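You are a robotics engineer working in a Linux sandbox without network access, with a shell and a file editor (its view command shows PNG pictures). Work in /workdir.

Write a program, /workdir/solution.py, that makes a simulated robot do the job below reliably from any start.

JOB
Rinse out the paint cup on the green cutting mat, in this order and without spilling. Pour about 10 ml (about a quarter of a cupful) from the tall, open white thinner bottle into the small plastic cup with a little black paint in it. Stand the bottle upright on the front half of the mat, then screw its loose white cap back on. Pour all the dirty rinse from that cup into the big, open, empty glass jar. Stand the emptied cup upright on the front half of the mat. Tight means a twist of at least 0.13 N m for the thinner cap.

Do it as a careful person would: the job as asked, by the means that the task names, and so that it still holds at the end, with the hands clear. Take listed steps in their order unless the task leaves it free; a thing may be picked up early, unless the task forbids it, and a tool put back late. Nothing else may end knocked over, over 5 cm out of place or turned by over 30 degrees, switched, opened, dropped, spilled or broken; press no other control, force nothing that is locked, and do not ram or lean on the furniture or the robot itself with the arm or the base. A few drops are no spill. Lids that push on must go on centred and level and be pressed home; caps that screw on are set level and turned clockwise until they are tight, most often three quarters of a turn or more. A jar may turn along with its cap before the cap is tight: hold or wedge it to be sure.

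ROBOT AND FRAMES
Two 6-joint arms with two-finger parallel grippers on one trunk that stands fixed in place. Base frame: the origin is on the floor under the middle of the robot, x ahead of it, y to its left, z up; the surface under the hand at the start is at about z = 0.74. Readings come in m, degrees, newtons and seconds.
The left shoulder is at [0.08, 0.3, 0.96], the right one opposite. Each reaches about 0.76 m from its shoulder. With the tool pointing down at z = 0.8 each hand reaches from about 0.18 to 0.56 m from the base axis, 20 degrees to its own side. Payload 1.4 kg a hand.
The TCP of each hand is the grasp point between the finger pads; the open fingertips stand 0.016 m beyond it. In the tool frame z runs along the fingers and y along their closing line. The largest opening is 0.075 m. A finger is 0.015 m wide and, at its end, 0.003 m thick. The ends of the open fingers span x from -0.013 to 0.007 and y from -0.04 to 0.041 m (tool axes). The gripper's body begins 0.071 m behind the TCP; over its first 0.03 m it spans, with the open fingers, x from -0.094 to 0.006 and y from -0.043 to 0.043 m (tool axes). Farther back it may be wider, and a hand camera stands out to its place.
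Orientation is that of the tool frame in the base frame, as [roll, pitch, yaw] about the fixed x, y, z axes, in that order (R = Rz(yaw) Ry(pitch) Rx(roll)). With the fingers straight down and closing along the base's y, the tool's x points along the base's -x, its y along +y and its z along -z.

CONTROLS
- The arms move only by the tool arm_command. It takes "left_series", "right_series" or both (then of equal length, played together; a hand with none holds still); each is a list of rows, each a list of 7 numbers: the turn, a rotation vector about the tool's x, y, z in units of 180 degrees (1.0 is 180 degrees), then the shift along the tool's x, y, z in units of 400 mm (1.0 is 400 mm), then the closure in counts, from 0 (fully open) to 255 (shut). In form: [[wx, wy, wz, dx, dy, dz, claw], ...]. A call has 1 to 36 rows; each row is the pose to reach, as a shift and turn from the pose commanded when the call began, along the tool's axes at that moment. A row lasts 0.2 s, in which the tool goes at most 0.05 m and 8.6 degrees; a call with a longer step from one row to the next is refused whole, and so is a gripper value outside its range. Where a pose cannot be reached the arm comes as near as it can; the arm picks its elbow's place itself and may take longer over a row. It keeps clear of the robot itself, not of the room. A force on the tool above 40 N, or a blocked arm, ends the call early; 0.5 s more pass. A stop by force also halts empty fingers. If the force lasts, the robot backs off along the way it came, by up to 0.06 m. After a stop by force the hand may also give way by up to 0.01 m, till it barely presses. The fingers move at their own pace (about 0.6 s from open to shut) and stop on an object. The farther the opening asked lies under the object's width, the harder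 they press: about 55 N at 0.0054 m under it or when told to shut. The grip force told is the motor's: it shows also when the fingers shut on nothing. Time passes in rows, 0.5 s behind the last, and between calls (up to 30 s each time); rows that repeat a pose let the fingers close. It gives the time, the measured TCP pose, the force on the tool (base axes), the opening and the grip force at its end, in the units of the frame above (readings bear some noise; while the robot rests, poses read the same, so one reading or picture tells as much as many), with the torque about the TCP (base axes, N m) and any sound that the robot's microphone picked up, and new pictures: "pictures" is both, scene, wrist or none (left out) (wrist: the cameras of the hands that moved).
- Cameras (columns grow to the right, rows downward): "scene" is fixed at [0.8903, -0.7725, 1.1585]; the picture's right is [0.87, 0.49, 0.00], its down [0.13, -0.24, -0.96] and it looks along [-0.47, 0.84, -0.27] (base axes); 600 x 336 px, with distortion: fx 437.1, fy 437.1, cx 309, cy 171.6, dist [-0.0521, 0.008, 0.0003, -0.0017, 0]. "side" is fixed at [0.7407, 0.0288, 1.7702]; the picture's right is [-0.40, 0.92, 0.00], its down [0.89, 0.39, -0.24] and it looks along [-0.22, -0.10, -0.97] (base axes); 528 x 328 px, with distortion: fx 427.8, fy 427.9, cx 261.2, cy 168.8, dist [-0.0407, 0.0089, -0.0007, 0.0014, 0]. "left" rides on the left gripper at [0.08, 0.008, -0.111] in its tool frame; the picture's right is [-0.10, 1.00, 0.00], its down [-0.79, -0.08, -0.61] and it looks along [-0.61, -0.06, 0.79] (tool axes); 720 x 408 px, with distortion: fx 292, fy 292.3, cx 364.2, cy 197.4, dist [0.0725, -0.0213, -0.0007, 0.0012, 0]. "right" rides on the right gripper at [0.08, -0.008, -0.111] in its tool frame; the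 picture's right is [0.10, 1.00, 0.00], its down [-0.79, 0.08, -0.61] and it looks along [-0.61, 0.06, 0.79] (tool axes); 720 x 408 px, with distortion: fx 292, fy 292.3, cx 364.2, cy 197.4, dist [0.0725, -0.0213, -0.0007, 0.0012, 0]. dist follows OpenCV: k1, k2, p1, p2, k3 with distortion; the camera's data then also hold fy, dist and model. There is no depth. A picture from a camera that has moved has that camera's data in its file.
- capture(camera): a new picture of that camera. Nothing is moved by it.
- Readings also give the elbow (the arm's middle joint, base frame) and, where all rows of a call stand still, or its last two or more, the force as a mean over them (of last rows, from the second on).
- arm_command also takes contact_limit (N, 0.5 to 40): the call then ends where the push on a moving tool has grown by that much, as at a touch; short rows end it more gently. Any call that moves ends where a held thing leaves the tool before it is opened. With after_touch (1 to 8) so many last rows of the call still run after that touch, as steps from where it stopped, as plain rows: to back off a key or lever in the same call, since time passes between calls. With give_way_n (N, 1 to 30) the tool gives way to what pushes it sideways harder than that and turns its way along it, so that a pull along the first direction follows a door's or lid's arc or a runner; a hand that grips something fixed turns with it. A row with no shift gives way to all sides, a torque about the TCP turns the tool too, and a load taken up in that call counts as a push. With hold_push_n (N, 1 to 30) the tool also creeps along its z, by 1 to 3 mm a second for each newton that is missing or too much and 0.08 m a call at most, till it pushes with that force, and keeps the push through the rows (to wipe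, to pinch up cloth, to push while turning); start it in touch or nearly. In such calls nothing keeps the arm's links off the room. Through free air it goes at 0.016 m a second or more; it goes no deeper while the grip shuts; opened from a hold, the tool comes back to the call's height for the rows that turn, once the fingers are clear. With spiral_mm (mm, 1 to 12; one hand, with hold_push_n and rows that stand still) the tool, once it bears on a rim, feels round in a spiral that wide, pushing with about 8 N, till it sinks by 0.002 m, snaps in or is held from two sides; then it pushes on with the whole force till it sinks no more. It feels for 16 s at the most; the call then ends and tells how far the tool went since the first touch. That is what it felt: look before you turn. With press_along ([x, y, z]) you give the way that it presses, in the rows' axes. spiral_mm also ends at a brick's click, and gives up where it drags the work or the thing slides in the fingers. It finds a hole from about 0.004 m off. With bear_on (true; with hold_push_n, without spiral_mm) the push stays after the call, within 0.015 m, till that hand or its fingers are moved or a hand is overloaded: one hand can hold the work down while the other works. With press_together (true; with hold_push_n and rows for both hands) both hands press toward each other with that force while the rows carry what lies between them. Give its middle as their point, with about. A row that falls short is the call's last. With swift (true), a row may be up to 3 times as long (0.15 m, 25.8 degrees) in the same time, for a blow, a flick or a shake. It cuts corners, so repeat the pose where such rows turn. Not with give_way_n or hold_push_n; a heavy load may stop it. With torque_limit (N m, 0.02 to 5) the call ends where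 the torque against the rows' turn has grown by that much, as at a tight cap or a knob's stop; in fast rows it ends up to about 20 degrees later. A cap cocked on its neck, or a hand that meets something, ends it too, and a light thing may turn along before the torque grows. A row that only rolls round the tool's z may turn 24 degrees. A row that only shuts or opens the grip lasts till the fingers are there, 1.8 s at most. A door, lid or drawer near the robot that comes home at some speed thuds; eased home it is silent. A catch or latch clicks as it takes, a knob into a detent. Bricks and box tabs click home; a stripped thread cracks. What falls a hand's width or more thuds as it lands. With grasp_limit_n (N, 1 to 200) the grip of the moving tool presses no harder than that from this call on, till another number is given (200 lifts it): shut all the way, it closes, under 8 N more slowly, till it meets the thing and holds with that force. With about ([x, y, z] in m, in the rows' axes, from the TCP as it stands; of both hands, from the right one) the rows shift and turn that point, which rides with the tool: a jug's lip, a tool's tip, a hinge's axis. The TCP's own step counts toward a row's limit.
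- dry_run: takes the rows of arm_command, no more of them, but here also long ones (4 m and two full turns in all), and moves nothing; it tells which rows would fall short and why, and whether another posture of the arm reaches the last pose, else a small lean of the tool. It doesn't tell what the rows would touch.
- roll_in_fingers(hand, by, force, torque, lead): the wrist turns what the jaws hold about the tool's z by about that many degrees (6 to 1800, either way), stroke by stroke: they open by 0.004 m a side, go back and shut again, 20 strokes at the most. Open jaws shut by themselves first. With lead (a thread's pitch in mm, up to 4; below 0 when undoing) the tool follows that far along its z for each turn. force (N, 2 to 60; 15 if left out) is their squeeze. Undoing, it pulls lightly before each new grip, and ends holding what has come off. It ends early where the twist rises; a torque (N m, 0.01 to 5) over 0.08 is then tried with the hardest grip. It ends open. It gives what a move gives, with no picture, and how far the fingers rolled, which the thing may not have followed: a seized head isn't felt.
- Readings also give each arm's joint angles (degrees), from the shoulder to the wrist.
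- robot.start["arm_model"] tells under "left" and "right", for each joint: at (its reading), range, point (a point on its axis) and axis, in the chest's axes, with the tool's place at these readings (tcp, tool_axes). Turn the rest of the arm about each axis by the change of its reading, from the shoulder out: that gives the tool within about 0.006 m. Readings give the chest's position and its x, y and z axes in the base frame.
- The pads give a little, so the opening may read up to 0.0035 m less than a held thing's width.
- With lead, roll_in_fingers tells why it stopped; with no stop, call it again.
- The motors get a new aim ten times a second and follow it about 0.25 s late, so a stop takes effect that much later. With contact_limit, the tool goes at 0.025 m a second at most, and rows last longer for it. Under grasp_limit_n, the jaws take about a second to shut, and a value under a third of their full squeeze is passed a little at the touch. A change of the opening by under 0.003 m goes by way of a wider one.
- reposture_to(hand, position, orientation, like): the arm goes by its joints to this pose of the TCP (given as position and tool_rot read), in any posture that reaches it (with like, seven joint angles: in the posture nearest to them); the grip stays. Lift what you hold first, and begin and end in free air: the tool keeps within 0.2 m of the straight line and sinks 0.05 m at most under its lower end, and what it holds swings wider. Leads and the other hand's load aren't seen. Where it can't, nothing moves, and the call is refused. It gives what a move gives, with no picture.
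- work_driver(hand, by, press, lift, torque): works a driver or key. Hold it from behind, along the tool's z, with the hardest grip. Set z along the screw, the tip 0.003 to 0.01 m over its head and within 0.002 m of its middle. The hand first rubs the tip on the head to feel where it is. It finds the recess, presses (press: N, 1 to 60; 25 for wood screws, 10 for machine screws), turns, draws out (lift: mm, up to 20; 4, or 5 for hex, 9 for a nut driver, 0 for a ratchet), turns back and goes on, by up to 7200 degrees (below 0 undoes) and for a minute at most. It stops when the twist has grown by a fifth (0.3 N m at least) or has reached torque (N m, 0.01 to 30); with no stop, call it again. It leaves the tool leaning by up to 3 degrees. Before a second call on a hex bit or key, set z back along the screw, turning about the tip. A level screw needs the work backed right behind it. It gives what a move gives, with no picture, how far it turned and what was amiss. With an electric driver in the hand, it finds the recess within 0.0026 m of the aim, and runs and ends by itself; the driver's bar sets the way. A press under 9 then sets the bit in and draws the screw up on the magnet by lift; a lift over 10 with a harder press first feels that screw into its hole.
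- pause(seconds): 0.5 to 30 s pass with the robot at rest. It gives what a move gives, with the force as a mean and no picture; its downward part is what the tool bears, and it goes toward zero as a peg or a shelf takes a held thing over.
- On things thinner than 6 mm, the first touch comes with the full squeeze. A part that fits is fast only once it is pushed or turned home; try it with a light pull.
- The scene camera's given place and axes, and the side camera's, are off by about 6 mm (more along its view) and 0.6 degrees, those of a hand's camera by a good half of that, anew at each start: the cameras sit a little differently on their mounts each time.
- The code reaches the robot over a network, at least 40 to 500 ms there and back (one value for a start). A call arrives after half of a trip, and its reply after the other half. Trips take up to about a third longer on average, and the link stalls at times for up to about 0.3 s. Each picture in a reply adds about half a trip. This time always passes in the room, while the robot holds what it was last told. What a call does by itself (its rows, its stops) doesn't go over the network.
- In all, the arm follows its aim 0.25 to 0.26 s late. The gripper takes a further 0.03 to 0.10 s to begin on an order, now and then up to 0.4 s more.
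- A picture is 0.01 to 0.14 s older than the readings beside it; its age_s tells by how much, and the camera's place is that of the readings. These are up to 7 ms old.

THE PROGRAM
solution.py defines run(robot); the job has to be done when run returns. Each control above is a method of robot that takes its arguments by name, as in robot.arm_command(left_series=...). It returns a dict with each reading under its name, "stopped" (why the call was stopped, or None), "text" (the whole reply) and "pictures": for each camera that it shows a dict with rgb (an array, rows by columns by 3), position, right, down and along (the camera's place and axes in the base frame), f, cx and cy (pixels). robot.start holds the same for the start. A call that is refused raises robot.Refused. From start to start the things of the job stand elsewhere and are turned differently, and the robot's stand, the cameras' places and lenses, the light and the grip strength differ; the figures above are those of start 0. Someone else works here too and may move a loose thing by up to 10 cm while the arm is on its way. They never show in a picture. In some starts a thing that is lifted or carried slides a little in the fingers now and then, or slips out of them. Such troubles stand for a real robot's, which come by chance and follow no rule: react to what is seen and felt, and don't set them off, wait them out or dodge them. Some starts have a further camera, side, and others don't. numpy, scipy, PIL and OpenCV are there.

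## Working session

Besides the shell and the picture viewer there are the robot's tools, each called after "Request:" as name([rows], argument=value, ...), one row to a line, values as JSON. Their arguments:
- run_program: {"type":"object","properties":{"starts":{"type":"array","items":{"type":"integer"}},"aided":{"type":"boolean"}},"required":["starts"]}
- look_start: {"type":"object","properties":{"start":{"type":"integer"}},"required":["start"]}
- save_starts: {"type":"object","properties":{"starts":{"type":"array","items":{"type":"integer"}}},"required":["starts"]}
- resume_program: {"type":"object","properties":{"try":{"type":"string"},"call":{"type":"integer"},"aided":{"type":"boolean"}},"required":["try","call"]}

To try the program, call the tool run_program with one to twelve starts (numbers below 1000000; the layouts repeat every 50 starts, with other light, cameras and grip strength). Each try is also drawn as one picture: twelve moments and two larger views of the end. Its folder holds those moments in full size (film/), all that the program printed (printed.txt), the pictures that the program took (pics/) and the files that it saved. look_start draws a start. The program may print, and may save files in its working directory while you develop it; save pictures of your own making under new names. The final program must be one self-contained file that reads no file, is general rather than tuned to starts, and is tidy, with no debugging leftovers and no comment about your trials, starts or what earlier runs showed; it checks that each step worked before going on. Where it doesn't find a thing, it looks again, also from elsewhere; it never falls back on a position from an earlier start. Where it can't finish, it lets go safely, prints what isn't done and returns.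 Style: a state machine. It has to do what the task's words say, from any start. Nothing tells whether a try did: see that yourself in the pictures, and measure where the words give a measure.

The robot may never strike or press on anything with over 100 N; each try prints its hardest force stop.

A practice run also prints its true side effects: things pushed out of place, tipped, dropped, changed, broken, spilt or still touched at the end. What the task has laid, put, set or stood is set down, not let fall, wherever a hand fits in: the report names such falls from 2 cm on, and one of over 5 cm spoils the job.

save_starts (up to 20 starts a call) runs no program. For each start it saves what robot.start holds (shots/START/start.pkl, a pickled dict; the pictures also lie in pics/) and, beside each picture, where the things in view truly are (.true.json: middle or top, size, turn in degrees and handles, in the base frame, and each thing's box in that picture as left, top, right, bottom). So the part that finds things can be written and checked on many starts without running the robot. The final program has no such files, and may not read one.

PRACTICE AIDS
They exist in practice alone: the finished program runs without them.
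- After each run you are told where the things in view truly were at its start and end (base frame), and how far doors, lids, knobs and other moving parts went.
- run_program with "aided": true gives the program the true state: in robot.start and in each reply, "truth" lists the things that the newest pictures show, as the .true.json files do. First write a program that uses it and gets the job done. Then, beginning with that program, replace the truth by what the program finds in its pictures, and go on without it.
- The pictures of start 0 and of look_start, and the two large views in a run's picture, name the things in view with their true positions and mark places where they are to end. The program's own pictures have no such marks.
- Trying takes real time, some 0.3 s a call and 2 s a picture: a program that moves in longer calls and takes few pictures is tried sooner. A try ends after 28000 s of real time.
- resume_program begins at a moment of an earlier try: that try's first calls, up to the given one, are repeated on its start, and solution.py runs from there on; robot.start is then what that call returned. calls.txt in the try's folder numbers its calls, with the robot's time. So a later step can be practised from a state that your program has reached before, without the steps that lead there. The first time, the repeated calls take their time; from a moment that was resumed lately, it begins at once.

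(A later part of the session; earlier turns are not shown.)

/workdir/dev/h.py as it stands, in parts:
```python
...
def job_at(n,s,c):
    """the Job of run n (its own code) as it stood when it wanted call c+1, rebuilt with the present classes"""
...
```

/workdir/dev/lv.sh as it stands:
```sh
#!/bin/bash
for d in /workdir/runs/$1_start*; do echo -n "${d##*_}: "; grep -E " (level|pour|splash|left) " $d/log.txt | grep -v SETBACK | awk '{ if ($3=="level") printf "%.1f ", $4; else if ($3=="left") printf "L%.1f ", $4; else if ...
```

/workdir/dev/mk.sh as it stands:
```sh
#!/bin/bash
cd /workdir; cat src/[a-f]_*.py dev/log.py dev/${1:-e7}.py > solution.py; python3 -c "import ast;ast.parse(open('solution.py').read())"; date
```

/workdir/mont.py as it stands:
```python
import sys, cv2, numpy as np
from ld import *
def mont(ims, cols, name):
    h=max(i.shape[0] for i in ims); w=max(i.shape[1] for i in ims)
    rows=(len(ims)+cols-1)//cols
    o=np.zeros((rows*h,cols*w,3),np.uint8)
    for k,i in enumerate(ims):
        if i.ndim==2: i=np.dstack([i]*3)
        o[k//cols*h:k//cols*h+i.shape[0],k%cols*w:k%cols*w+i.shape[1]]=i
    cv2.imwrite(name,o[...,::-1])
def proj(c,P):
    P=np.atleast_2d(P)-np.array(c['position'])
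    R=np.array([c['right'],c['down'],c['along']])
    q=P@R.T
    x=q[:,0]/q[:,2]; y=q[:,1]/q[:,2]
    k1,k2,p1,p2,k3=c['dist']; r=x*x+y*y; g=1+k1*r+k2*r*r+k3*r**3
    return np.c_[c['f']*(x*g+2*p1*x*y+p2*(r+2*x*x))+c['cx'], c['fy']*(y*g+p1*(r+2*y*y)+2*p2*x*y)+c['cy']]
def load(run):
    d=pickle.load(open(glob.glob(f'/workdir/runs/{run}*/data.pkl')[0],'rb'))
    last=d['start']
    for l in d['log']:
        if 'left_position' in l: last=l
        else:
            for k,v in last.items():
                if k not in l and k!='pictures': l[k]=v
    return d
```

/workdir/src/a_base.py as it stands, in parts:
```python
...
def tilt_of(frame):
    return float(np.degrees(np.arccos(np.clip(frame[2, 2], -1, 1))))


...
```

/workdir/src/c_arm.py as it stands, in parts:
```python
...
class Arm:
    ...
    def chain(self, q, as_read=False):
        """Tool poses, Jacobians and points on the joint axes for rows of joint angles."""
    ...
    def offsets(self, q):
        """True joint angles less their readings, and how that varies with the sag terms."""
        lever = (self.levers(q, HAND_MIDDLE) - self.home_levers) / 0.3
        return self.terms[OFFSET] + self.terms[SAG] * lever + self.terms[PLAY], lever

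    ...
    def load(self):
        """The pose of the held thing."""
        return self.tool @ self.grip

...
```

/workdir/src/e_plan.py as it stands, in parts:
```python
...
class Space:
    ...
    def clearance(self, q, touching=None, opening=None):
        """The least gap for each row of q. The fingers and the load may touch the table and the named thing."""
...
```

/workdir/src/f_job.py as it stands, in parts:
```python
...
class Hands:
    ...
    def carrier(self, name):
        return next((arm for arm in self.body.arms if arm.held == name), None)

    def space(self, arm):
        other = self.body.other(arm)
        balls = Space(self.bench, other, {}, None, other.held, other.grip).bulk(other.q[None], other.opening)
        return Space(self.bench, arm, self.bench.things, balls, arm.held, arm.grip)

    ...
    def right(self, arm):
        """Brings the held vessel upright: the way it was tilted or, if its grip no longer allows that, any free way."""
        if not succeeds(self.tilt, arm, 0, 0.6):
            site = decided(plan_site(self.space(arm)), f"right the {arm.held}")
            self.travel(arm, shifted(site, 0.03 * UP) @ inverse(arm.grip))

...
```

```bash
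cd /workdir/dev && cat > t.py <<'E'
from h import *
for c in (125,177):
    j=job_at(26,421,c); arm=j.carrier('bottle')
    def play(paths,**k):
        for a,p in paths.items():
            T=a.chain(p)[0]; print(a.side,len(p),[round(tilt_of(t@a.grip)) for t in T] if a.held else '', (j.space(a).clearance(p)*1000).round().astype(int)); a.reading=p[-1]-a.offsets(p[-1:])[0][0]
    j.body.play=play; t=time.time(); j.right(arm); print(tilt_of(arm.load),arm.load[:3,3],time.time()-t)
E
timeout 550 python3 t.py; cd .. && dev/mk.sh
```

```text
right 15 [34, 33, 30, 27, 24, 22, 19, 16, 14, 11, 8, 5, 3, 1, 0] [41 38 37 39 40 35 27 20 14 12 12 12 12 12 12]
0.0488253402932913 [0.47380123 0.13035441 0.05034301] 0.014556646347045898
right 28 [49, 48, 46, 44, 43, 41, 39, 37, 35, 33, 31, 30, 28, 26, 24, 22, 20, 18, 16, 14, 12, 10, 8, 6, 4, 2, 1, 0] [-2 -2 -2 -2 -2 -2 -3 -2 -2 -2 -1 -1  0  1  2  4  5  7  9 11 13 15 18 21 24 25 23 23]
0.04406222196325268 [0.52486872 0.09493659 0.03027251] 0.08371615409851074
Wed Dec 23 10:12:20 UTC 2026
```

Request:
run_program(starts=[421,504,513,519,523,526,530,537,541,549])

```text
start 421: the program ran to its end; ended at 533 s after 301 calls; force stops 0; side effects: something was spilt; picture: runs/027_start421/film.png
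truly, at the start (base frame, m): thinner bottle middle [0.593, -0.017, 0.831], turned -134.0 degrees; paint cup middle [0.472, 0.148, 0.761], turned 79.0 degrees; green cutting mat top [0.49, -0.1, 0.742], turned -90.0 degrees; waste jar middle [0.395, -0.145, 0.788], turned 109.0 degrees; spare airbrush middle [0.498, -0.418, 0.82], turned 162.0 degrees; spare airbrush middle [0.466, 0.452, 0.829], turned -68.0 degrees; spare airbrush holder middle [0.467, 0.438, 0.793], turned -90.0 degrees; spare airbrush middle [0.545, -0.418, 0.82], turned 162.0 degrees; bottle cap middle [0.572, 0.414, 0.868], turned -90.0 degrees; pipette middle [0.485, -0.143, 0.746], turned 88.0 degrees; water bottle middle [0.572, 0.414, 0.807], turned -90.0 degrees; cotton wad middle [0.575, -0.256, 0.75]; spare airbrush middle [0.596, -0.418, 0.82], turned 162.0 degrees; airbrush cup lid middle [0.414, 0.098, 0.745], turned -90.0 degrees; paint cap middle [0.627, -0.361, 0.788], turned -142.0 degrees; bottle cap middle [0.6, 0.465, 0.908], turned -82.0 degrees
truly, at the end (base frame, m): thinner bottle middle [0.438, -0.281, 0.831], turned 123.0 degrees; paint cup middle [0.401, -0.024, 0.761], turned 34.0 degrees; green cutting mat top [0.49, -0.1, 0.742], turned -90.0 degrees; waste jar middle [0.395, -0.145, 0.788], turned 109.0 degrees; thinner cap middle [0.438, -0.281, 0.915], turned 7.0 degrees; spare airbrush middle [0.466, 0.452, 0.829], turned -68.0 degrees; spare airbrush middle [0.498, -0.418, 0.82], turned 162.0 degrees; bottle cap middle [0.572, 0.414, 0.868], turned -90.0 degrees; spare airbrush middle [0.545, -0.418, 0.82], turned 162.0 degrees; spare airbrush holder middle [0.467, 0.438, 0.793], turned -90.0 degrees; bottle cap middle [0.6, 0.465, 0.908], turned -82.0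 degrees; pipette middle [0.485, -0.143, 0.746], turned 88.0 degrees; water bottle middle [0.572, 0.414, 0.807], turned -90.0 degrees; spare airbrush middle [0.596, -0.418, 0.82], turned 162.0 degrees; airbrush cup lid middle [0.414, 0.098, 0.745], turned -90.0 degrees; airbrush middle [0.445, -0.608, 0.827], turned -76.0 degrees
truly, parts that move: pipette bulb slides from 0 (shut) to 5 (open) mm: -0 at the start, -0 to -0 on the way, -0 at the end; beige stick's clip lever turns from 0 (shut) to 20 (open) degrees: -0 at the start, -0 to -0 on the way, -0 at the end; red clamp lever turns from 0 (shut) to 40 (open) degrees: -0 at the start, -0 to -0 on the way, -0 at the end; grey clamp lever turns from 0 (shut) to 40 (open) degrees: -0 at the start, -0 to -0 on the way, -0 at the end; grey clamp lever turns from 0 (shut) to 40 (open) degrees: -0 at the start, -0 to -0 on the way, -0 at the end; silver stick's clip lever turns from 0 (shut) to 20 (open) degrees: -0 at the start, -0 to -0 on the way, -0 at the end; grey clamp lever turns from 0 (shut) to 40 (open) degrees: -0 at the start, -0 to -0 on the way, -0 at the end; grey clamp lever turns from 0 (shut) to 40 (open) degrees: -0 at the start, -0 to -0 on the way, -0 at the end
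All steps are done.

start 504: the program ran to its end; ended at 548 s after 301 calls; force stops 0; side effects: none; picture: runs/027_start504/film.png
truly, at the start (base frame, m): thinner bottle middle [0.627, -0.011, 0.831], turned -58.0 degrees; paint cup middle [0.52, 0.113, 0.761], turned -80.0 degrees; green cutting mat top [0.54, -0.1, 0.742], turned -90.0 degrees; waste jar middle [0.459, -0.201, 0.788], turned 3.0 degrees; spare airbrush middle [0.516, 0.452, 0.829], turned -68.0 degrees; spare airbrush middle [0.548, -0.418, 0.82], turned 162.0 degrees; spare airbrush holder middle [0.517, 0.438, 0.793], turned -90.0 degrees; pipette middle [0.535, -0.143, 0.746], turned 88.0 degrees; spare airbrush middle [0.595, -0.418, 0.82], turned 162.0 degrees; bottle cap middle [0.622, 0.414, 0.868], turned -90.0 degrees; airbrush cup lid middle [0.464, 0.098, 0.745], turned -90.0 degrees; water bottle middle [0.622, 0.414, 0.807], turned -90.0 degrees; cotton wad middle [0.625, -0.256, 0.75]; spare airbrush middle [0.646, -0.418, 0.82], turned 162.0 degrees; paint cap middle [0.677, -0.361, 0.788], turned -142.0 degrees; bottle cap middle [0.65, 0.465, 0.908], turned -82.0 degrees
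truly, at the end (base frame, m): thinner bottle middle [0.454, -0.013, 0.831], turned -3.0 degrees; paint cup middle [0.599, -0.159, 0.761], turned -104.0 degrees; green cutting mat top [0.54, -0.1, 0.742], turned -90.0 degrees; waste jar middle [0.459, -0.201, 0.788], turned 3.0 degrees; spare airbrush middle [0.516, 0.452, 0.829], turned -68.0 degrees; thinner cap middle [0.454, -0.013, 0.915], turned -1.0 degrees; spare airbrush middle [0.548, -0.418, 0.82], turned 162.0 degrees; spare airbrush holder middle [0.517, 0.438, 0.793], turned -90.0 degrees; bottle cap middle [0.622, 0.414, 0.868], turned -90.0 degrees; spare airbrush middle [0.595, -0.418, 0.82], turned 162.0 degrees; bottle cap middle [0.65, 0.465, 0.908], turned -82.0 degrees; airbrush cup lid middle [0.464, 0.098, 0.745], turned -90.0 degrees; pipette middle [0.535, -0.143, 0.746], turned 88.0 degrees; airbrush middle [0.495, -0.608, 0.827], turned -76.0 degrees; water bottle middle [0.622, 0.414, 0.807], turned -90.0 degrees; spare airbrush middle [0.646, -0.418, 0.82], turned 162.0 degrees
truly, parts that move: pipette bulb slides from 0 (shut) to 5 (open) mm: -0 at the start, -0 to -0 on the way, -0 at the end; red clamp lever turns from 0 (shut) to 40 (open) degrees: -0 at the start, -0 to -0 on the way, -0 at the end; grey clamp lever turns from 0 (shut) to 40 (open) degrees: -0 at the start, -0 to -0 on the way, -0 at the end; grey clamp lever turns from 0 (shut) to 40 (open) degrees: -0 at the start, -0 to -0 on the way, -0 at the end; grey clamp lever turns from 0 (shut) to 40 (open) degrees: -0 at the start, -0 to -0 on the way, -0 at the end; beige stick's clip lever turns from 0 (shut) to 20 (open) degrees: -0 at the start, -0 to -0 on the way, -0 at the end; silver stick's clip lever turns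 from 0 (shut) to 20 (open) degrees: -0 at the start, -0 to -0 on the way, -0 at the end; grey clamp lever turns from 0 (shut) to 40 (open) degrees: -0 at the start, -0 to -0 on the way, -0 at the end
All steps are done.

start 513: the program ran to its end; ended at 516 s after 289 calls; force stops 0; side effects: none; picture: runs/027_start513/film.png
truly, at the start (base frame, m): thinner bottle middle [0.577, -0.017, 0.831], turned -16.0 degrees; paint cup middle [0.467, 0.097, 0.761], turned 6.0 degrees; green cutting mat top [0.49, -0.1, 0.742], turned -90.0 degrees; waste jar middle [0.403, -0.224, 0.788], turned -50.0 degrees; spare airbrush middle [0.498, -0.418, 0.82], turned 162.0 degrees; spare airbrush middle [0.466, 0.452, 0.829], turned -68.0 degrees; spare airbrush middle [0.545, -0.418, 0.82], turned 162.0 degrees; spare airbrush holder middle [0.467, 0.438, 0.793], turned -90.0 degrees; bottle cap middle [0.572, 0.414, 0.868], turned -90.0 degrees; pipette middle [0.485, -0.143, 0.746], turned 88.0 degrees; cotton wad middle [0.575, -0.256, 0.75]; water bottle middle [0.572, 0.414, 0.807], turned -90.0 degrees; spare airbrush middle [0.596, -0.418, 0.82], turned 162.0 degrees; airbrush cup lid middle [0.414, 0.098, 0.745], turned -90.0 degrees; paint cap middle [0.627, -0.361, 0.788], turned -142.0 degrees; bottle cap middle [0.6, 0.465, 0.908], turned -82.0 degrees
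truly, at the end (base frame, m): thinner bottle middle [0.407, -0.062, 0.831], turned 27.0 degrees; paint cup middle [0.554, -0.148, 0.761], turned 51.0 degrees; green cutting mat top [0.49, -0.1, 0.742], turned -90.0 degrees; waste jar middle [0.403, -0.224, 0.788], turned -50.0 degrees; thinner cap middle [0.407, -0.062, 0.915], turned -42.0 degrees; spare airbrush middle [0.466, 0.452, 0.829], turned -68.0 degrees; spare airbrush middle [0.498, -0.418, 0.82], turned 162.0 degrees; bottle cap middle [0.572, 0.414, 0.868], turned -90.0 degrees; spare airbrush middle [0.545, -0.418, 0.82], turned 162.0 degrees; spare airbrush holder middle [0.467, 0.438, 0.793], turned -90.0 degrees; pipette bulb middle [0.483, -0.202, 0.754], slid to -0.0 (shut 0.0, open 0.005); bottle cap middle [0.6, 0.465, 0.908], turned -82.0 degrees; pipette middle [0.485, -0.143, 0.746], turned 88.0 degrees; spare airbrush middle [0.596, -0.418, 0.82], turned 162.0 degrees; water bottle middle [0.572, 0.414, 0.807], turned -90.0 degrees; airbrush middle [0.445, -0.608, 0.827], turned -76.0 degrees
truly, parts that move: pipette bulb slides from 0 (shut) to 5 (open) mm: -0 at the start, -0 to -0 on the way, -0 at the end; beige stick's clip lever turns from 0 (shut) to 20 (open) degrees: -0 at the start, -0 to -0 on the way, -0 at the end; red clamp lever turns from 0 (shut) to 40 (open) degrees: -0 at the start, -0 to -0 on the way, -0 at the end; grey clamp lever turns from 0 (shut) to 40 (open) degrees: -0 at the start, -0 to -0 on the way, -0 at the end; grey clamp lever turns from 0 (shut) to 40 (open) degrees: -0 at the start, -0 to -0 on the way, -0 at the end; grey clamp lever turns from 0 (shut) to 40 (open) degrees: -0 at the start, -0 to -0 on the way, -0 at the end; grey clamp lever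 turns from 0 (shut) to 40 (open) degrees: -0 at the start, -0 to -0 on the way, -0 at the end; silver stick's clip lever turns from 0 (shut) to 20 (open) degrees: -0 at the start, -0 to -0 on the way, -0 at the end
All steps are done.

start 519: the program ran to its end; ended at 491 s after 310 calls; force stops 0; side effects: none; picture: runs/027_start519/film.png
truly, at the start (base frame, m): thinner bottle middle [0.654, -0.085, 0.831], turned -92.0 degrees; paint cup middle [0.521, 0.022, 0.761], turned -110.0 degrees; green cutting mat top [0.54, -0.15, 0.742], turned -90.0 degrees; waste jar middle [0.45, -0.239, 0.788], turned 66.0 degrees; spare airbrush middle [0.516, 0.402, 0.829], turned -68.0 degrees; spare airbrush holder middle [0.517, 0.388, 0.793], turned -90.0 degrees; pipette bulb middle [0.533, -0.252, 0.754], slid to -0.0 (shut 0.0, open 0.005); pipette middle [0.535, -0.193, 0.746], turned 88.0 degrees; bottle cap middle [0.622, 0.364, 0.868], turned -90.0 degrees; spare airbrush middle [0.548, -0.468, 0.82], turned 162.0 degrees; water bottle middle [0.622, 0.364, 0.807], turned -90.0 degrees; cotton wad middle [0.625, -0.306, 0.75]; spare airbrush middle [0.595, -0.468, 0.82], turned 162.0 degrees; bottle cap middle [0.65, 0.415, 0.908], turned -82.0 degrees; thinner cap middle [0.59, -0.14, 0.75], turned -90.0 degrees; acrylic thinner bottle middle [0.65, 0.415, 0.827], turned -82.0 degrees
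truly, at the end (base frame, m): thinner bottle middle [0.457, -0.08, 0.831], turned -59.0 degrees; paint cup middle [0.452, -0.346, 0.761], turned -75.0 degrees; green cutting mat top [0.54, -0.15, 0.742], turned -90.0 degrees; waste jar middle [0.45, -0.239, 0.788], turned 66.0 degrees; thinner cap middle [0.457, -0.08, 0.915], turned -31.0 degrees; spare airbrush middle [0.516, 0.402, 0.829], turned -68.0 degrees; spare airbrush holder middle [0.517, 0.388, 0.793], turned -90.0 degrees; bottle cap middle [0.622, 0.364, 0.868], turned -90.0 degrees; spare airbrush middle [0.548, -0.468, 0.82], turned 162.0 degrees; pipette bulb middle [0.533, -0.252, 0.754], slid to -0.0 (shut 0.0, open 0.005); bottle cap middle [0.65, 0.415, 0.908], turned -82.0 degrees; pipette middle [0.535, -0.193, 0.746], turned 88.0 degrees; spare airbrush middle [0.595, -0.468, 0.82], turned 162.0 degrees; water bottle middle [0.622, 0.364, 0.807], turned -90.0 degrees; acrylic thinner bottle middle [0.65, 0.415, 0.827], turned -82.0 degrees; airbrush cup lid middle [0.464, 0.048, 0.745], turned -90.0 degrees
truly, parts that move: pipette bulb slides from 0 (shut) to 5 (open) mm: -0 at the start, -0 to -0 on the way, -0 at the end; beige stick's clip lever turns from 0 (shut) to 20 (open) degrees: -0 at the start, -0 to -0 on the way, -0 at the end; red clamp lever turns from 0 (shut) to 40 (open) degrees: -0 at the start, -0 to -0 on the way, -0 at the end; airbrush trigger slides from 0 (shut) to 4 (open) mm: -0 at the start, -0 to -0 on the way, -0 at the end; silver stick's clip lever turns from 0 (shut) to 20 (open) degrees: -0 at the start, -0 to -0 on the way, -0 at the end; grey clamp lever turns from 0 (shut) to 40 (open) degrees: -0 at the start, -0 to -0 on the way, -0 at the end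; grey clamp lever turns from 0 (shut) to 40 (open) degrees: -0 at the start, -0 to -0 on the way, -0 at the end; grey clamp lever turns from 0 (shut) to 40 (open) degrees: -0 at the start, -0 to -0 on the way, -0 at the end
All steps are done.

start 523: the program ran to its end; ended at 521 s after 297 calls; force stops 0; side effects: none; picture: runs/027_start523/film.png
truly, at the start (base frame, m): thinner bottle middle [0.689, -0.003, 0.831], turned 147.0 degrees; paint cup middle [0.571, 0.072, 0.761], turned -110.0 degrees; green cutting mat top [0.59, -0.1, 0.742], turned -90.0 degrees; waste jar middle [0.503, -0.117, 0.788], turned 91.0 degrees; spare airbrush middle [0.566, 0.452, 0.829], turned -68.0 degrees; spare airbrush holder middle [0.567, 0.438, 0.793], turned -90.0 degrees; spare airbrush middle [0.598, -0.418, 0.82], turned 162.0 degrees; pipette bulb middle [0.583, -0.202, 0.754], slid to -0.0 (shut 0.0, open 0.005); pipette middle [0.585, -0.143, 0.746], turned 88.0 degrees; airbrush cup lid middle [0.514, 0.098, 0.745], turned -90.0 degrees; spare airbrush middle [0.645, -0.418, 0.82], turned 162.0 degrees; bottle cap middle [0.672, 0.414, 0.868], turned -90.0 degrees; water bottle middle [0.672, 0.414, 0.807], turned -90.0 degrees; cotton wad middle [0.675, -0.256, 0.75]; spare airbrush middle [0.696, -0.418, 0.82], turned 162.0 degrees; airbrush holder middle [0.523, -0.596, 0.791], turned -90.0 degrees
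truly, at the end (base frame, m): thinner bottle middle [0.506, -0.299, 0.831], turned 155.0 degrees; paint cup middle [0.499, -0.006, 0.761], turned -77.0 degrees; green cutting mat top [0.59, -0.1, 0.742], turned -90.0 degrees; waste jar middle [0.503, -0.117, 0.788], turned 91.0 degrees; thinner cap middle [0.506, -0.299, 0.915], turned -73.0 degrees; spare airbrush middle [0.566, 0.452, 0.829], turned -68.0 degrees; spare airbrush middle [0.598, -0.418, 0.82], turned 162.0 degrees; spare airbrush holder middle [0.567, 0.438, 0.793], turned -90.0 degrees; spare airbrush middle [0.645, -0.418, 0.82], turned 162.0 degrees; bottle cap middle [0.672, 0.414, 0.868], turned -90.0 degrees; airbrush cup lid middle [0.514, 0.098, 0.745], turned -90.0 degrees; pipette middle [0.585, -0.143, 0.746], turned 88.0 degrees; airbrush middle [0.545, -0.608, 0.827], turned -76.0 degrees; bottle cap middle [0.7, 0.465, 0.908], turned -82.0 degrees
truly, parts that move: pipette bulb slides from 0 (shut) to 5 (open) mm: -0 at the start, -0 to -0 on the way, -0 at the end; beige stick's clip lever turns from 0 (shut) to 20 (open) degrees: -0 at the start, -0 to -0 on the way, -0 at the end; red clamp lever turns from 0 (shut) to 40 (open) degrees: -0 at the start, -0 to -0 on the way, -0 at the end; grey clamp lever turns from 0 (shut) to 40 (open) degrees: -0 at the start, -0 to -0 on the way, -0 at the end; grey clamp lever turns from 0 (shut) to 40 (open) degrees: -0 at the start, -0 to -0 on the way, -0 at the end; grey clamp lever turns from 0 (shut) to 40 (open) degrees: -0 at the start, -0 to -0 on the way, -0 at the end; silver stick's clip lever turns from 0 (shut) to 20 (open) degrees: -0 at the start, -0 to -0 on the way, -0 at the end; grey clamp lever turns from 0 (shut) to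 40 (open) degrees: -0 at the start, -0 to -0 on the way, -0 at the end
All steps are done.

start 526: the program ran to its end; ended at 591 s after 322 calls; force stops 0; side effects: none; picture: runs/027_start526/film.png
truly, at the start (base frame, m): thinner bottle middle [0.66, 0.039, 0.831], turned -65.0 degrees; paint cup middle [0.528, 0.14, 0.761], turned -85.0 degrees; green cutting mat top [0.54, -0.05, 0.742], turned -90.0 degrees; waste jar middle [0.445, -0.098, 0.788], turned 60.0 degrees; spare airbrush middle [0.548, -0.368, 0.82], turned 162.0 degrees; airbrush cup lid middle [0.464, 0.148, 0.745], turned -90.0 degrees; spare airbrush middle [0.595, -0.368, 0.82], turned 162.0 degrees; pipette bulb middle [0.533, -0.152, 0.754], slid to -0.0 (shut 0.0, open 0.005); spare airbrush middle [0.516, 0.502, 0.829], turned -68.0 degrees; spare airbrush holder middle [0.517, 0.488, 0.793], turned -90.0 degrees; pipette middle [0.535, -0.093, 0.746], turned 88.0 degrees; spare airbrush middle [0.646, -0.368, 0.82], turned 162.0 degrees; bottle cap middle [0.622, 0.464, 0.868], turned -90.0 degrees; airbrush trigger middle [0.499, -0.557, 0.846], slid to -0.0 (shut 0.0, open 0.004); cotton wad middle [0.625, -0.206, 0.75]; airbrush middle [0.495, -0.558, 0.827], turned -76.0 degrees
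truly, at the end (base frame, m): thinner bottle middle [0.456, -0.221, 0.831], turned -43.0 degrees; paint cup middle [0.507, -0.033, 0.761], turned -147.0 degrees; green cutting mat top [0.54, -0.05, 0.742], turned -90.0 degrees; waste jar middle [0.445, -0.098, 0.788], turned 60.0 degrees; thinner cap middle [0.456, -0.221, 0.915], turned 19.0 degrees; spare airbrush middle [0.548, -0.368, 0.82], turned 162.0 degrees; spare airbrush middle [0.516, 0.502, 0.829], turned -68.0 degrees; airbrush cup lid middle [0.464, 0.148, 0.745], turned -90.0 degrees; spare airbrush middle [0.595, -0.368, 0.82], turned 162.0 degrees; airbrush middle [0.495, -0.558, 0.827], turned -76.0 degrees; bottle cap middle [0.622, 0.464, 0.868], turned -90.0 degrees; spare airbrush holder middle [0.517, 0.488, 0.793], turned -90.0 degrees; airbrush holder middle [0.473, -0.546, 0.791], turned -90.0 degrees; spare airbrush middle [0.646, -0.368, 0.82], turned 162.0 degrees; bottle cap middle [0.65, 0.515, 0.908], turned -82.0 degrees; pipette middle [0.535, -0.093, 0.746], turned 88.0 degrees
truly, parts that move: pipette bulb slides from 0 (shut) to 5 (open) mm: -0 at the start, -0 to -0 on the way, -0 at the end; airbrush trigger slides from 0 (shut) to 4 (open) mm: -0 at the start, -0 to -0 on the way, -0 at the end; red clamp lever turns from 0 (shut) to 40 (open) degrees: -0 at the start, -0 to -0 on the way, -0 at the end; grey clamp lever turns from 0 (shut) to 40 (open) degrees: -0 at the start, -0 to -0 on the way, -0 at the end; grey clamp lever turns from 0 (shut) to 40 (open) degrees: -0 at the start, -0 to -0 on the way, -0 at the end; grey clamp lever turns from 0 (shut) to 40 (open) degrees: -0 at the start, -0 to -0 on the way, -0 at the end; silver stick's clip lever turns from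 0 (shut) to 20 (open) degrees: -0 at the start, -0 to -0 on the way, -0 at the end; beige stick's clip lever turns from 0 (shut) to 20 (open) degrees: -0 at the start, -0 to -0 on the way, -0 at the end
inspect: the cup is no longer where it stood
All steps are done.

start 530: the program ran to its end; ended at 535 s after 306 calls; force stops 0; side effects: none; picture: runs/027_start530/film.png
truly, at the start (base frame, m): thinner bottle middle [0.641, -0.007, 0.831], turned 5.0 degrees; paint cup middle [0.513, 0.081, 0.761], turned -2.0 degrees; green cutting mat top [0.54, -0.1, 0.742], turned -90.0 degrees; waste jar middle [0.46, -0.135, 0.788], turned -18.0 degrees; spare airbrush middle [0.548, -0.418, 0.82], turned 162.0 degrees; spare airbrush middle [0.516, 0.452, 0.829], turned -68.0 degrees; spare airbrush holder middle [0.517, 0.438, 0.793], turned -90.0 degrees; pipette middle [0.535, -0.143, 0.746], turned 88.0 degrees; spare airbrush middle [0.595, -0.418, 0.82], turned 162.0 degrees; bottle cap middle [0.622, 0.414, 0.868], turned -90.0 degrees; airbrush cup lid middle [0.464, 0.098, 0.745], turned -90.0 degrees; cotton wad middle [0.625, -0.256, 0.75]; water bottle middle [0.622, 0.414, 0.807], turned -90.0 degrees; spare airbrush middle [0.646, -0.418, 0.82], turned 162.0 degrees; paint cap middle [0.677, -0.361, 0.788], turned -142.0 degrees; bottle cap middle [0.65, 0.465, 0.908], turned -82.0 degrees
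truly, at the end (base frame, m): thinner bottle middle [0.454, -0.269, 0.831], turned 33.0 degrees; paint cup middle [0.452, -0.025, 0.761], turned -5.0 degrees; green cutting mat top [0.54, -0.1, 0.742], turned -90.0 degrees; waste jar middle [0.46, -0.135, 0.788], turned -18.0 degrees; thinner cap middle [0.454, -0.269, 0.915], turned 0.0 degrees; spare airbrush middle [0.516, 0.452, 0.829], turned -68.0 degrees; spare airbrush middle [0.548, -0.418, 0.82], turned 162.0 degrees; spare airbrush holder middle [0.517, 0.438, 0.793], turned -90.0 degrees; bottle cap middle [0.622, 0.414, 0.868], turned -90.0 degrees; spare airbrush middle [0.595, -0.418, 0.82], turned 162.0 degrees; bottle cap middle [0.65, 0.465, 0.908], turned -82.0 degrees; airbrush cup lid middle [0.464, 0.098, 0.745], turned -90.0 degrees; pipette middle [0.535, -0.143, 0.746], turned 88.0 degrees; water bottle middle [0.622, 0.414, 0.807], turned -90.0 degrees; airbrush middle [0.495, -0.608, 0.827], turned -76.0 degrees; spare airbrush middle [0.646, -0.418, 0.82], turned 162.0 degrees
truly, parts that move: pipette bulb slides from 0 (shut) to 5 (open) mm: -0 at the start, -0 to -0 on the way, -0 at the end; beige stick's clip lever turns from 0 (shut) to 20 (open) degrees: -0 at the start, -0 to -0 on the way, -0 at the end; red clamp lever turns from 0 (shut) to 40 (open) degrees: -0 at the start, -0 to -0 on the way, -0 at the end; grey clamp lever turns from 0 (shut) to 40 (open) degrees: -0 at the start, -0 to -0 on the way, -0 at the end; grey clamp lever turns from 0 (shut) to 40 (open) degrees: -0 at the start, -0 to -0 on the way, -0 at the end; grey clamp lever turns from 0 (shut) to 40 (open) degrees: -0 at the start, -0 to -0 on the way, -0 at the end; silver stick's clip lever turns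 from 0 (shut) to 20 (open) degrees: -0 at the start, -0 to -0 on the way, -0 at the end; grey clamp lever turns from 0 (shut) to 40 (open) degrees: -0 at the start, -0 to -0 on the way, -0 at the end
All steps are done.

start 537: the program ran to its end; ended at 598 s after 305 calls; force stops 0; side effects: none; picture: runs/027_start537/film.png
truly, at the start (base frame, m): thinner bottle middle [0.66, -0.014, 0.831], turned -172.0 degrees; paint cup middle [0.521, 0.106, 0.761], turned 65.0 degrees; green cutting mat top [0.54, -0.1, 0.742], turned -90.0 degrees; waste jar middle [0.442, -0.206, 0.788], turned 86.0 degrees; spare airbrush middle [0.516, 0.452, 0.829], turned -68.0 degrees; spare airbrush middle [0.548, -0.418, 0.82], turned 162.0 degrees; spare airbrush holder middle [0.517, 0.438, 0.793], turned -90.0 degrees; pipette middle [0.535, -0.143, 0.746], turned 88.0 degrees; spare airbrush middle [0.595, -0.418, 0.82], turned 162.0 degrees; bottle cap middle [0.622, 0.414, 0.868], turned -90.0 degrees; airbrush cup lid middle [0.464, 0.098, 0.745], turned -90.0 degrees; water bottle middle [0.622, 0.414, 0.807], turned -90.0 degrees; cotton wad middle [0.625, -0.256, 0.75]; spare airbrush middle [0.646, -0.418, 0.82], turned 162.0 degrees; paint cap middle [0.677, -0.361, 0.788], turned -142.0 degrees; bottle cap middle [0.65, 0.465, 0.908], turned -82.0 degrees
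truly, at the end (base frame, m): thinner bottle middle [0.456, -0.013, 0.831], turned 177.0 degrees; paint cup middle [0.599, -0.172, 0.761], turned 41.0 degrees; green cutting mat top [0.54, -0.1, 0.742], turned -90.0 degrees; waste jar middle [0.442, -0.206, 0.788], turned 86.0 degrees; spare airbrush middle [0.516, 0.452, 0.829], turned -68.0 degrees; thinner cap middle [0.456, -0.013, 0.915], turned -1.0 degrees; spare airbrush middle [0.548, -0.418, 0.82], turned 162.0 degrees; spare airbrush holder middle [0.517, 0.438, 0.793], turned -90.0 degrees; bottle cap middle [0.622, 0.414, 0.868], turned -90.0 degrees; spare airbrush middle [0.595, -0.418, 0.82], turned 162.0 degrees; bottle cap middle [0.65, 0.465, 0.908], turned -82.0 degrees; pipette middle [0.535, -0.143, 0.746], turned 88.0 degrees; airbrush cup lid middle [0.464, 0.098, 0.745], turned -90.0 degrees; airbrush middle [0.495, -0.608, 0.827], turned -76.0 degrees; water bottle middle [0.622, 0.414, 0.807], turned -90.0 degrees; spare airbrush middle [0.646, -0.418, 0.82], turned 162.0 degrees
truly, parts that move: pipette bulb slides from 0 (shut) to 5 (open) mm: -0 at the start, -0 to -0 on the way, -0 at the end; beige stick's clip lever turns from 0 (shut) to 20 (open) degrees: -0 at the start, -0 to -0 on the way, -0 at the end; red clamp lever turns from 0 (shut) to 40 (open) degrees: -0 at the start, -0 to -0 on the way, -0 at the end; grey clamp lever turns from 0 (shut) to 40 (open) degrees: -0 at the start, -0 to -0 on the way, -0 at the end; silver stick's clip lever turns from 0 (shut) to 20 (open) degrees: -0 at the start, -0 to -0 on the way, -0 at the end; grey clamp lever turns from 0 (shut) to 40 (open) degrees: -0 at the start, -0 to -0 on the way, -0 at the end; grey clamp lever turns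 from 0 (shut) to 40 (open) degrees: -0 at the start, -0 to -0 on the way, -0 at the end; grey clamp lever turns from 0 (shut) to 40 (open) degrees: -0 at the start, -0 to -0 on the way, -0 at the end
All steps are done.

start 541: the program ran to its end; ended at 537 s after 325 calls; force stops 0; side effects: none; picture: runs/027_start541/film.png
truly, at the start (base frame, m): thinner bottle middle [0.652, -0.068, 0.831], turned -128.0 degrees; paint cup middle [0.519, 0.053, 0.761], turned 162.0 degrees; green cutting mat top [0.54, -0.15, 0.742], turned -90.0 degrees; waste jar middle [0.437, -0.19, 0.788], turned 177.0 degrees; spare airbrush middle [0.516, 0.402, 0.829], turned -68.0 degrees; spare airbrush holder middle [0.517, 0.388, 0.793], turned -90.0 degrees; pipette bulb middle [0.533, -0.252, 0.754], slid to -0.0 (shut 0.0, open 0.005); pipette middle [0.535, -0.193, 0.746], turned 88.0 degrees; bottle cap middle [0.622, 0.364, 0.868], turned -90.0 degrees; spare airbrush middle [0.548, -0.468, 0.82], turned 162.0 degrees; water bottle middle [0.622, 0.364, 0.807], turned -90.0 degrees; cotton wad middle [0.625, -0.306, 0.75]; spare airbrush middle [0.595, -0.468, 0.82], turned 162.0 degrees; bottle cap middle [0.65, 0.415, 0.908], turned -82.0 degrees; thinner cap middle [0.59, -0.14, 0.75], turned -90.0 degrees; acrylic thinner bottle middle [0.65, 0.415, 0.827], turned -82.0 degrees
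truly, at the end (base frame, m): thinner bottle middle [0.458, -0.048, 0.831], turned -110.0 degrees; paint cup middle [0.461, -0.363, 0.761], turned -145.0 degrees; green cutting mat top [0.54, -0.15, 0.742], turned -90.0 degrees; waste jar middle [0.437, -0.19, 0.788], turned 177.0 degrees; spare airbrush middle [0.516, 0.402, 0.829], turned -68.0 degrees; thinner cap middle [0.458, -0.048, 0.915], turned -78.0 degrees; spare airbrush holder middle [0.517, 0.388, 0.793], turned -90.0 degrees; spare airbrush middle [0.548, -0.468, 0.82], turned 162.0 degrees; bottle cap middle [0.622, 0.364, 0.868], turned -90.0 degrees; pipette bulb middle [0.533, -0.252, 0.754], slid to -0.0 (shut 0.0, open 0.005); bottle cap middle [0.65, 0.415, 0.908], turned -82.0 degrees; pipette middle [0.535, -0.193, 0.746], turned 88.0 degrees; spare airbrush middle [0.595, -0.468, 0.82], turned 162.0 degrees; water bottle middle [0.622, 0.364, 0.807], turned -90.0 degrees; acrylic thinner bottle middle [0.65, 0.415, 0.827], turned -82.0 degrees; cotton wad middle [0.625, -0.306, 0.75]
truly, parts that move: pipette bulb slides from 0 (shut) to 5 (open) mm: -0 at the start, -0 to -0 on the way, -0 at the end; beige stick's clip lever turns from 0 (shut) to 20 (open) degrees: -0 at the start, -0 to -0 on the way, -0 at the end; red clamp lever turns from 0 (shut) to 40 (open) degrees: -0 at the start, -0 to -0 on the way, -0 at the end; grey clamp lever turns from 0 (shut) to 40 (open) degrees: -0 at the start, -0 to -0 on the way, -0 at the end; grey clamp lever turns from 0 (shut) to 40 (open) degrees: -0 at the start, -0 to -0 on the way, -0 at the end; grey clamp lever turns from 0 (shut) to 40 (open) degrees: -0 at the start, -0 to -0 on the way, -0 at the end; silver stick's clip lever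 turns from 0 (shut) to 20 (open) degrees: -0 at the start, -0 to -0 on the way, -0 at the end; grey clamp lever turns from 0 (shut) to 40 (open) degrees: -0 at the start, -0 to -0 on the way, -0 at the end
inspect: the cup is no longer where it stood
All steps are done.

start 549: the program ran to its end; ended at 498 s after 285 calls; force stops 0; side effects: something was spilt; picture: runs/027_start549/film.png
truly, at the start (base frame, m): thinner bottle middle [0.605, -0.033, 0.831], turned 166.0 degrees; paint cup middle [0.475, 0.095, 0.761], turned -179.0 degrees; green cutting mat top [0.49, -0.1, 0.742], turned -90.0 degrees; waste jar middle [0.424, -0.169, 0.788], turned -101.0 degrees; spare airbrush middle [0.498, -0.418, 0.82], turned 162.0 degrees; spare airbrush middle [0.466, 0.452, 0.829], turned -68.0 degrees; spare airbrush holder middle [0.467, 0.438, 0.793], turned -90.0 degrees; spare airbrush middle [0.545, -0.418, 0.82], turned 162.0 degrees; bottle cap middle [0.572, 0.414, 0.868], turned -90.0 degrees; pipette middle [0.485, -0.143, 0.746], turned 88.0 degrees; water bottle middle [0.572, 0.414, 0.807], turned -90.0 degrees; cotton wad middle [0.575, -0.256, 0.75]; spare airbrush middle [0.596, -0.418, 0.82], turned 162.0 degrees; airbrush cup lid middle [0.414, 0.098, 0.745], turned -90.0 degrees; paint cap middle [0.627, -0.361, 0.788], turned -142.0 degrees; bottle cap middle [0.6, 0.465, 0.908], turned -82.0 degrees
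truly, at the end (base frame, m): thinner bottle middle [0.419, -0.301, 0.831], turned -180.0 degrees; paint cup middle [0.4, -0.068, 0.761], turned 110.0 degrees; green cutting mat top [0.49, -0.1, 0.742], turned -90.0 degrees; waste jar middle [0.424, -0.169, 0.788], turned -101.0 degrees; thinner cap middle [0.419, -0.301, 0.915], turned -1.0 degrees; spare airbrush middle [0.466, 0.452, 0.829], turned -68.0 degrees; spare airbrush middle [0.498, -0.418, 0.82], turned 162.0 degrees; bottle cap middle [0.572, 0.414, 0.868], turned -90.0 degrees; spare airbrush holder middle [0.467, 0.438, 0.793], turned -90.0 degrees; spare airbrush middle [0.545, -0.418, 0.82], turned 162.0 degrees; bottle cap middle [0.6, 0.465, 0.908], turned -82.0 degrees; pipette bulb middle [0.483, -0.202, 0.754], slid to -0.0 (shut 0.0, open 0.005); water bottle middle [0.572, 0.414, 0.807], turned -90.0 degrees; pipette middle [0.485, -0.143, 0.746], turned 88.0 degrees; spare airbrush middle [0.596, -0.418, 0.82], turned 162.0 degrees; airbrush cup lid middle [0.414, 0.098, 0.745], turned -90.0 degrees
truly, parts that move: beige stick's clip lever turns from 0 (shut) to 20 (open) degrees: -0 at the start, -0 to -0 on the way, -0 at the end; pipette bulb slides from 0 (shut) to 5 (open) mm: -0 at the start, -0 to -0 on the way, -0 at the end; red clamp lever turns from 0 (shut) to 40 (open) degrees: -0 at the start, -0 to -0 on the way, -0 at the end; grey clamp lever turns from 0 (shut) to 40 (open) degrees: -0 at the start, -0 to -0 on the way, -0 at the end; silver stick's clip lever turns from 0 (shut) to 20 (open) degrees: -0 at the start, -0 to -0 on the way, -0 at the end; grey clamp lever turns from 0 (shut) to 40 (open) degrees: -0 at the start, -0 to -0 on the way, -0 at the end;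 grey clamp lever turns from 0 (shut) to 40 (open) degrees: -0 at the start, -0 to -0 on the way, -0 at the end; airbrush trigger slides from 0 (shut) to 4 (open) mm: -0 at the start, -0 to -0 on the way, -0 at the end
All steps are done.
```

```bash
cd /workdir; dev/lv.sh 027; for s in 549 421; do echo == $s; cut -c1-120 runs/027_start$s/log.txt | grep -v "steer\|stroke\|settle\|grasped\|splash\|level\|confirm cup" | awk '/STATE take_cup/,0' ; done
```

```text
start421: L3.6 |h137 s-60 p18 r9| 4.0 [83.7]3.8 [84.0]3.8 |h137 s-60 p20 r21| 3.9 [84.4]4.0 [84.8]4.5 [85.2]4.8 [85.6]6.6 [85.7]9.1 [85.8]11.5 [85.7]12.4 |h137 s-60 p29 r30| |h137 s-30 p36 r20| 13.4 L13.0 L13.1 L0.0 
start504: L3.7 |h-132 s59 p20 r15| 3.6 [83.6]3.5 [84.0]3.4 [84.4]3.3 [84.8]3.5 [85.2]4.1 [85.6]4.8 [85.7]5.4 [85.8]6.0 [86.0]7.9 [86.1]9.0 [86.2]11.4 [86.1]12.8 [86.0]15.1 L14.8 L14.9 L0.0 
start513: L3.7 |h-126 s60 p18 r10| 3.9 [83.6]4.1 [84.0]3.9 [84.4]3.4 [84.8]4.0 [85.2]4.8 [85.6]6.3 [85.7]8.0 [85.8]11.4 [85.7]13.8 L12.8 L12.8 L0.0 
start519: L3.6 |h-141 s45 p18 r0| 3.3 [83.6]3.5 [84.0]3.3 [84.4]3.2 [84.8]3.6 [85.2]3.6 [85.5]4.0 [85.9]6.8 [86.0]8.0 [86.1]10.3 [86.1]12.8 [85.9]12.9 [85.9]14.7 L14.5 L14.2 L0.0 
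start523: L3.9 |h-124 s45 p12 r0| 2.9 [83.6]3.1 [84.0]3.4 [84.4]2.9 [84.8]2.6 [85.2]3.7 [85.5]4.2 [85.9]5.5 [86.0]7.5 [86.1]8.3 [86.3]8.6 [86.4]11.2 [86.4]12.2 [86.3]14.9 L14.1 L14.1 L0.0 
start526: L3.8 |h-129 s60 p18 r13| 3.2 [83.6]3.2 [84.0]2.8 [84.4]2.9 [84.8]3.0 [85.2]3.9 [85.5]5.0 [85.7]5.6 [85.8]5.8 [86.0]8.0 [86.0]9.5 [86.1]11.2 [86.1]11.7 [86.2]12.6 [86.1]14.0 L13.9 L14.0 L0.0 
start530: L3.6 |h-125 s45 p14 r0| 3.2 [83.6]3.6 [84.0]3.0 [84.4]3.2 [84.8]3.6 [85.2]4.3 [85.6]4.7 [85.7]5.8 [85.8]6.7 [86.0]8.0 [86.1]9.0 [86.2]12.7 [85.9]12.8 [85.9]13.9 L13.4 L13.4 L0.0 
start537: L3.6 |h-133 s60 p18 r16| 3.2 [83.6]3.2 [84.0]3.3 [84.4]2.9 [84.8]3.5 [85.2]4.3 [85.6]6.1 [85.7]7.0 [85.8]9.1 [85.9]10.3 [86.0]12.8 [85.7]13.0 [85.7]15.3 L14.8 L14.8 L0.0 
start541: L3.6 |h-128 s45 p20 r3| 3.5 [83.6]3.5 [84.0]3.1 [84.4]3.2 [84.8]3.5 [85.2]3.8 [85.5]6.4 [85.6]6.7 [85.8]7.8 [85.9]9.0 [86.0]11.0 [86.0]11.3 [86.0]13.6 L13.7 L13.7 L0.0 
start549: L3.7 |h-136 s60 p18 r14| 3.2 [83.6]3.3 [84.0]3.2 [84.4]3.0 [84.8]3.3 [85.2]3.6 [85.5]4.5 [86.0]6.6 [86.0]9.8 [86.1]10.8 [86.1]12.2 [86.0]14.7 L14.7 L14.8 L0.0 
== 549
145 c224 STATE take_cup 210.58
147 c229 left 14.79
154 c244 grip cup 0.74 41.30 [-0.9 -0.2 2.1 0.4 0.1 -0.3] [0.74 0.78 0.78]
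155 c245 STATE empty_cup 212.44
156 c248 grip cup 0.75 41.30 [-1.5 0.2 1.8 -0.0 -0.3 0.0] [0.75 0.75 0.75]
157 c249 confirm jar True 0.71 [-0.02 -0.29 -0.15]
158 c249 tilting 35 23.96
159 c252 grip cup 0.81 41.30 [-0.51 -0.07 0.14 0.07 -0.13 -0.06] [0.81 0.81 0.80]
160 c252 tilting 65 40.00
161 c255 grip cup 0.80 41.30 [1.1 -0.2 -1.3 0.0 0.4 -0.0] [0.80 0.80 0.78]
162 c255 tilting 102 44.58
163 c260 grip cup 0.79 41.30 [-0.31 0.02 -0.38 -0.01 -0.02 0.01] [0.79 0.79 0.79]
164 c260 tilting 0 22.25
165 c262 STATE stand_cup 213.79
166 c263 site cup [404.0 -69.0]
167 c266 grip cup 0.76 41.30 [0.10 -0.07 0.09 -0.04 0.10 0.04] [0.76 0.76 0.76]
168 c268 down [-0.9 -0.7 9.1] 0.03 [-0.9 0.7 1.9]
169 c270 down [0.62 0.51 -0.95] 0.38 [-1.3 -0.5 2.7]
170 c272 down [1.1 0.9 -0.8] 0.40 [-3.1 -3.8 2.0]
172 c278 STATE inspect 214.32
174 c283 left 0.00
== 421
157 c238 STATE take_cup 218.47
159 c243 left 13.09
167 c260 grip cup 0.65 41.30 [-1.0 -0.2 1.9 0.3 0.0 -0.3] [0.65 0.65 0.64]
168 c261 STATE empty_cup 220.40
169 c264 grip cup 0.68 41.30 [-1.6 0.2 1.8 -0.0 -0.3 0.0] [0.68 0.69 0.69]
170 c265 confirm jar True 0.84 [0.06 0.02 -0.08]
171 c265 tilting 35 44.43
172 c268 grip cup 0.79 41.30 [-0.49 -0.15 0.67 0.18 -0.08 -0.15] [0.79 0.79 0.80]
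173 c268 tilting 65 49.77
174 c271 grip cup 0.82 41.30 [1.5 -0.0 -1.4 -0.0 0.4 0.0] [0.82 0.82 0.82]
175 c271 tilting 102 53.17
176 c276 grip cup 0.75 41.30 [-0.13 -0.01 0.21 -0.06 0.05 0.05] [0.75 0.75 0.75]
177 c276 tilting 0 44.22
178 c278 STATE stand_cup 221.65
179 c279 site cup [404.0 -24.0]
180 c282 grip cup 0.70 41.30 [0.17 0.02 -0.43 -0.07 -0.07 0.06] [0.70 0.70 0.70]
181 c284 down [-0.8 -0.5 8.0] 0.26 [-0.1 -0.2 2.7]
182 c286 down [-0.2 0.7 -1.1] 0.15 [-1.9 -0.5 2.8]
183 c288 down [0.2 1.2 -1.2] 0.09 [-1.6 -1.5 3.1]
185 c294 STATE inspect 222.21
187 c299 left 0.00
```

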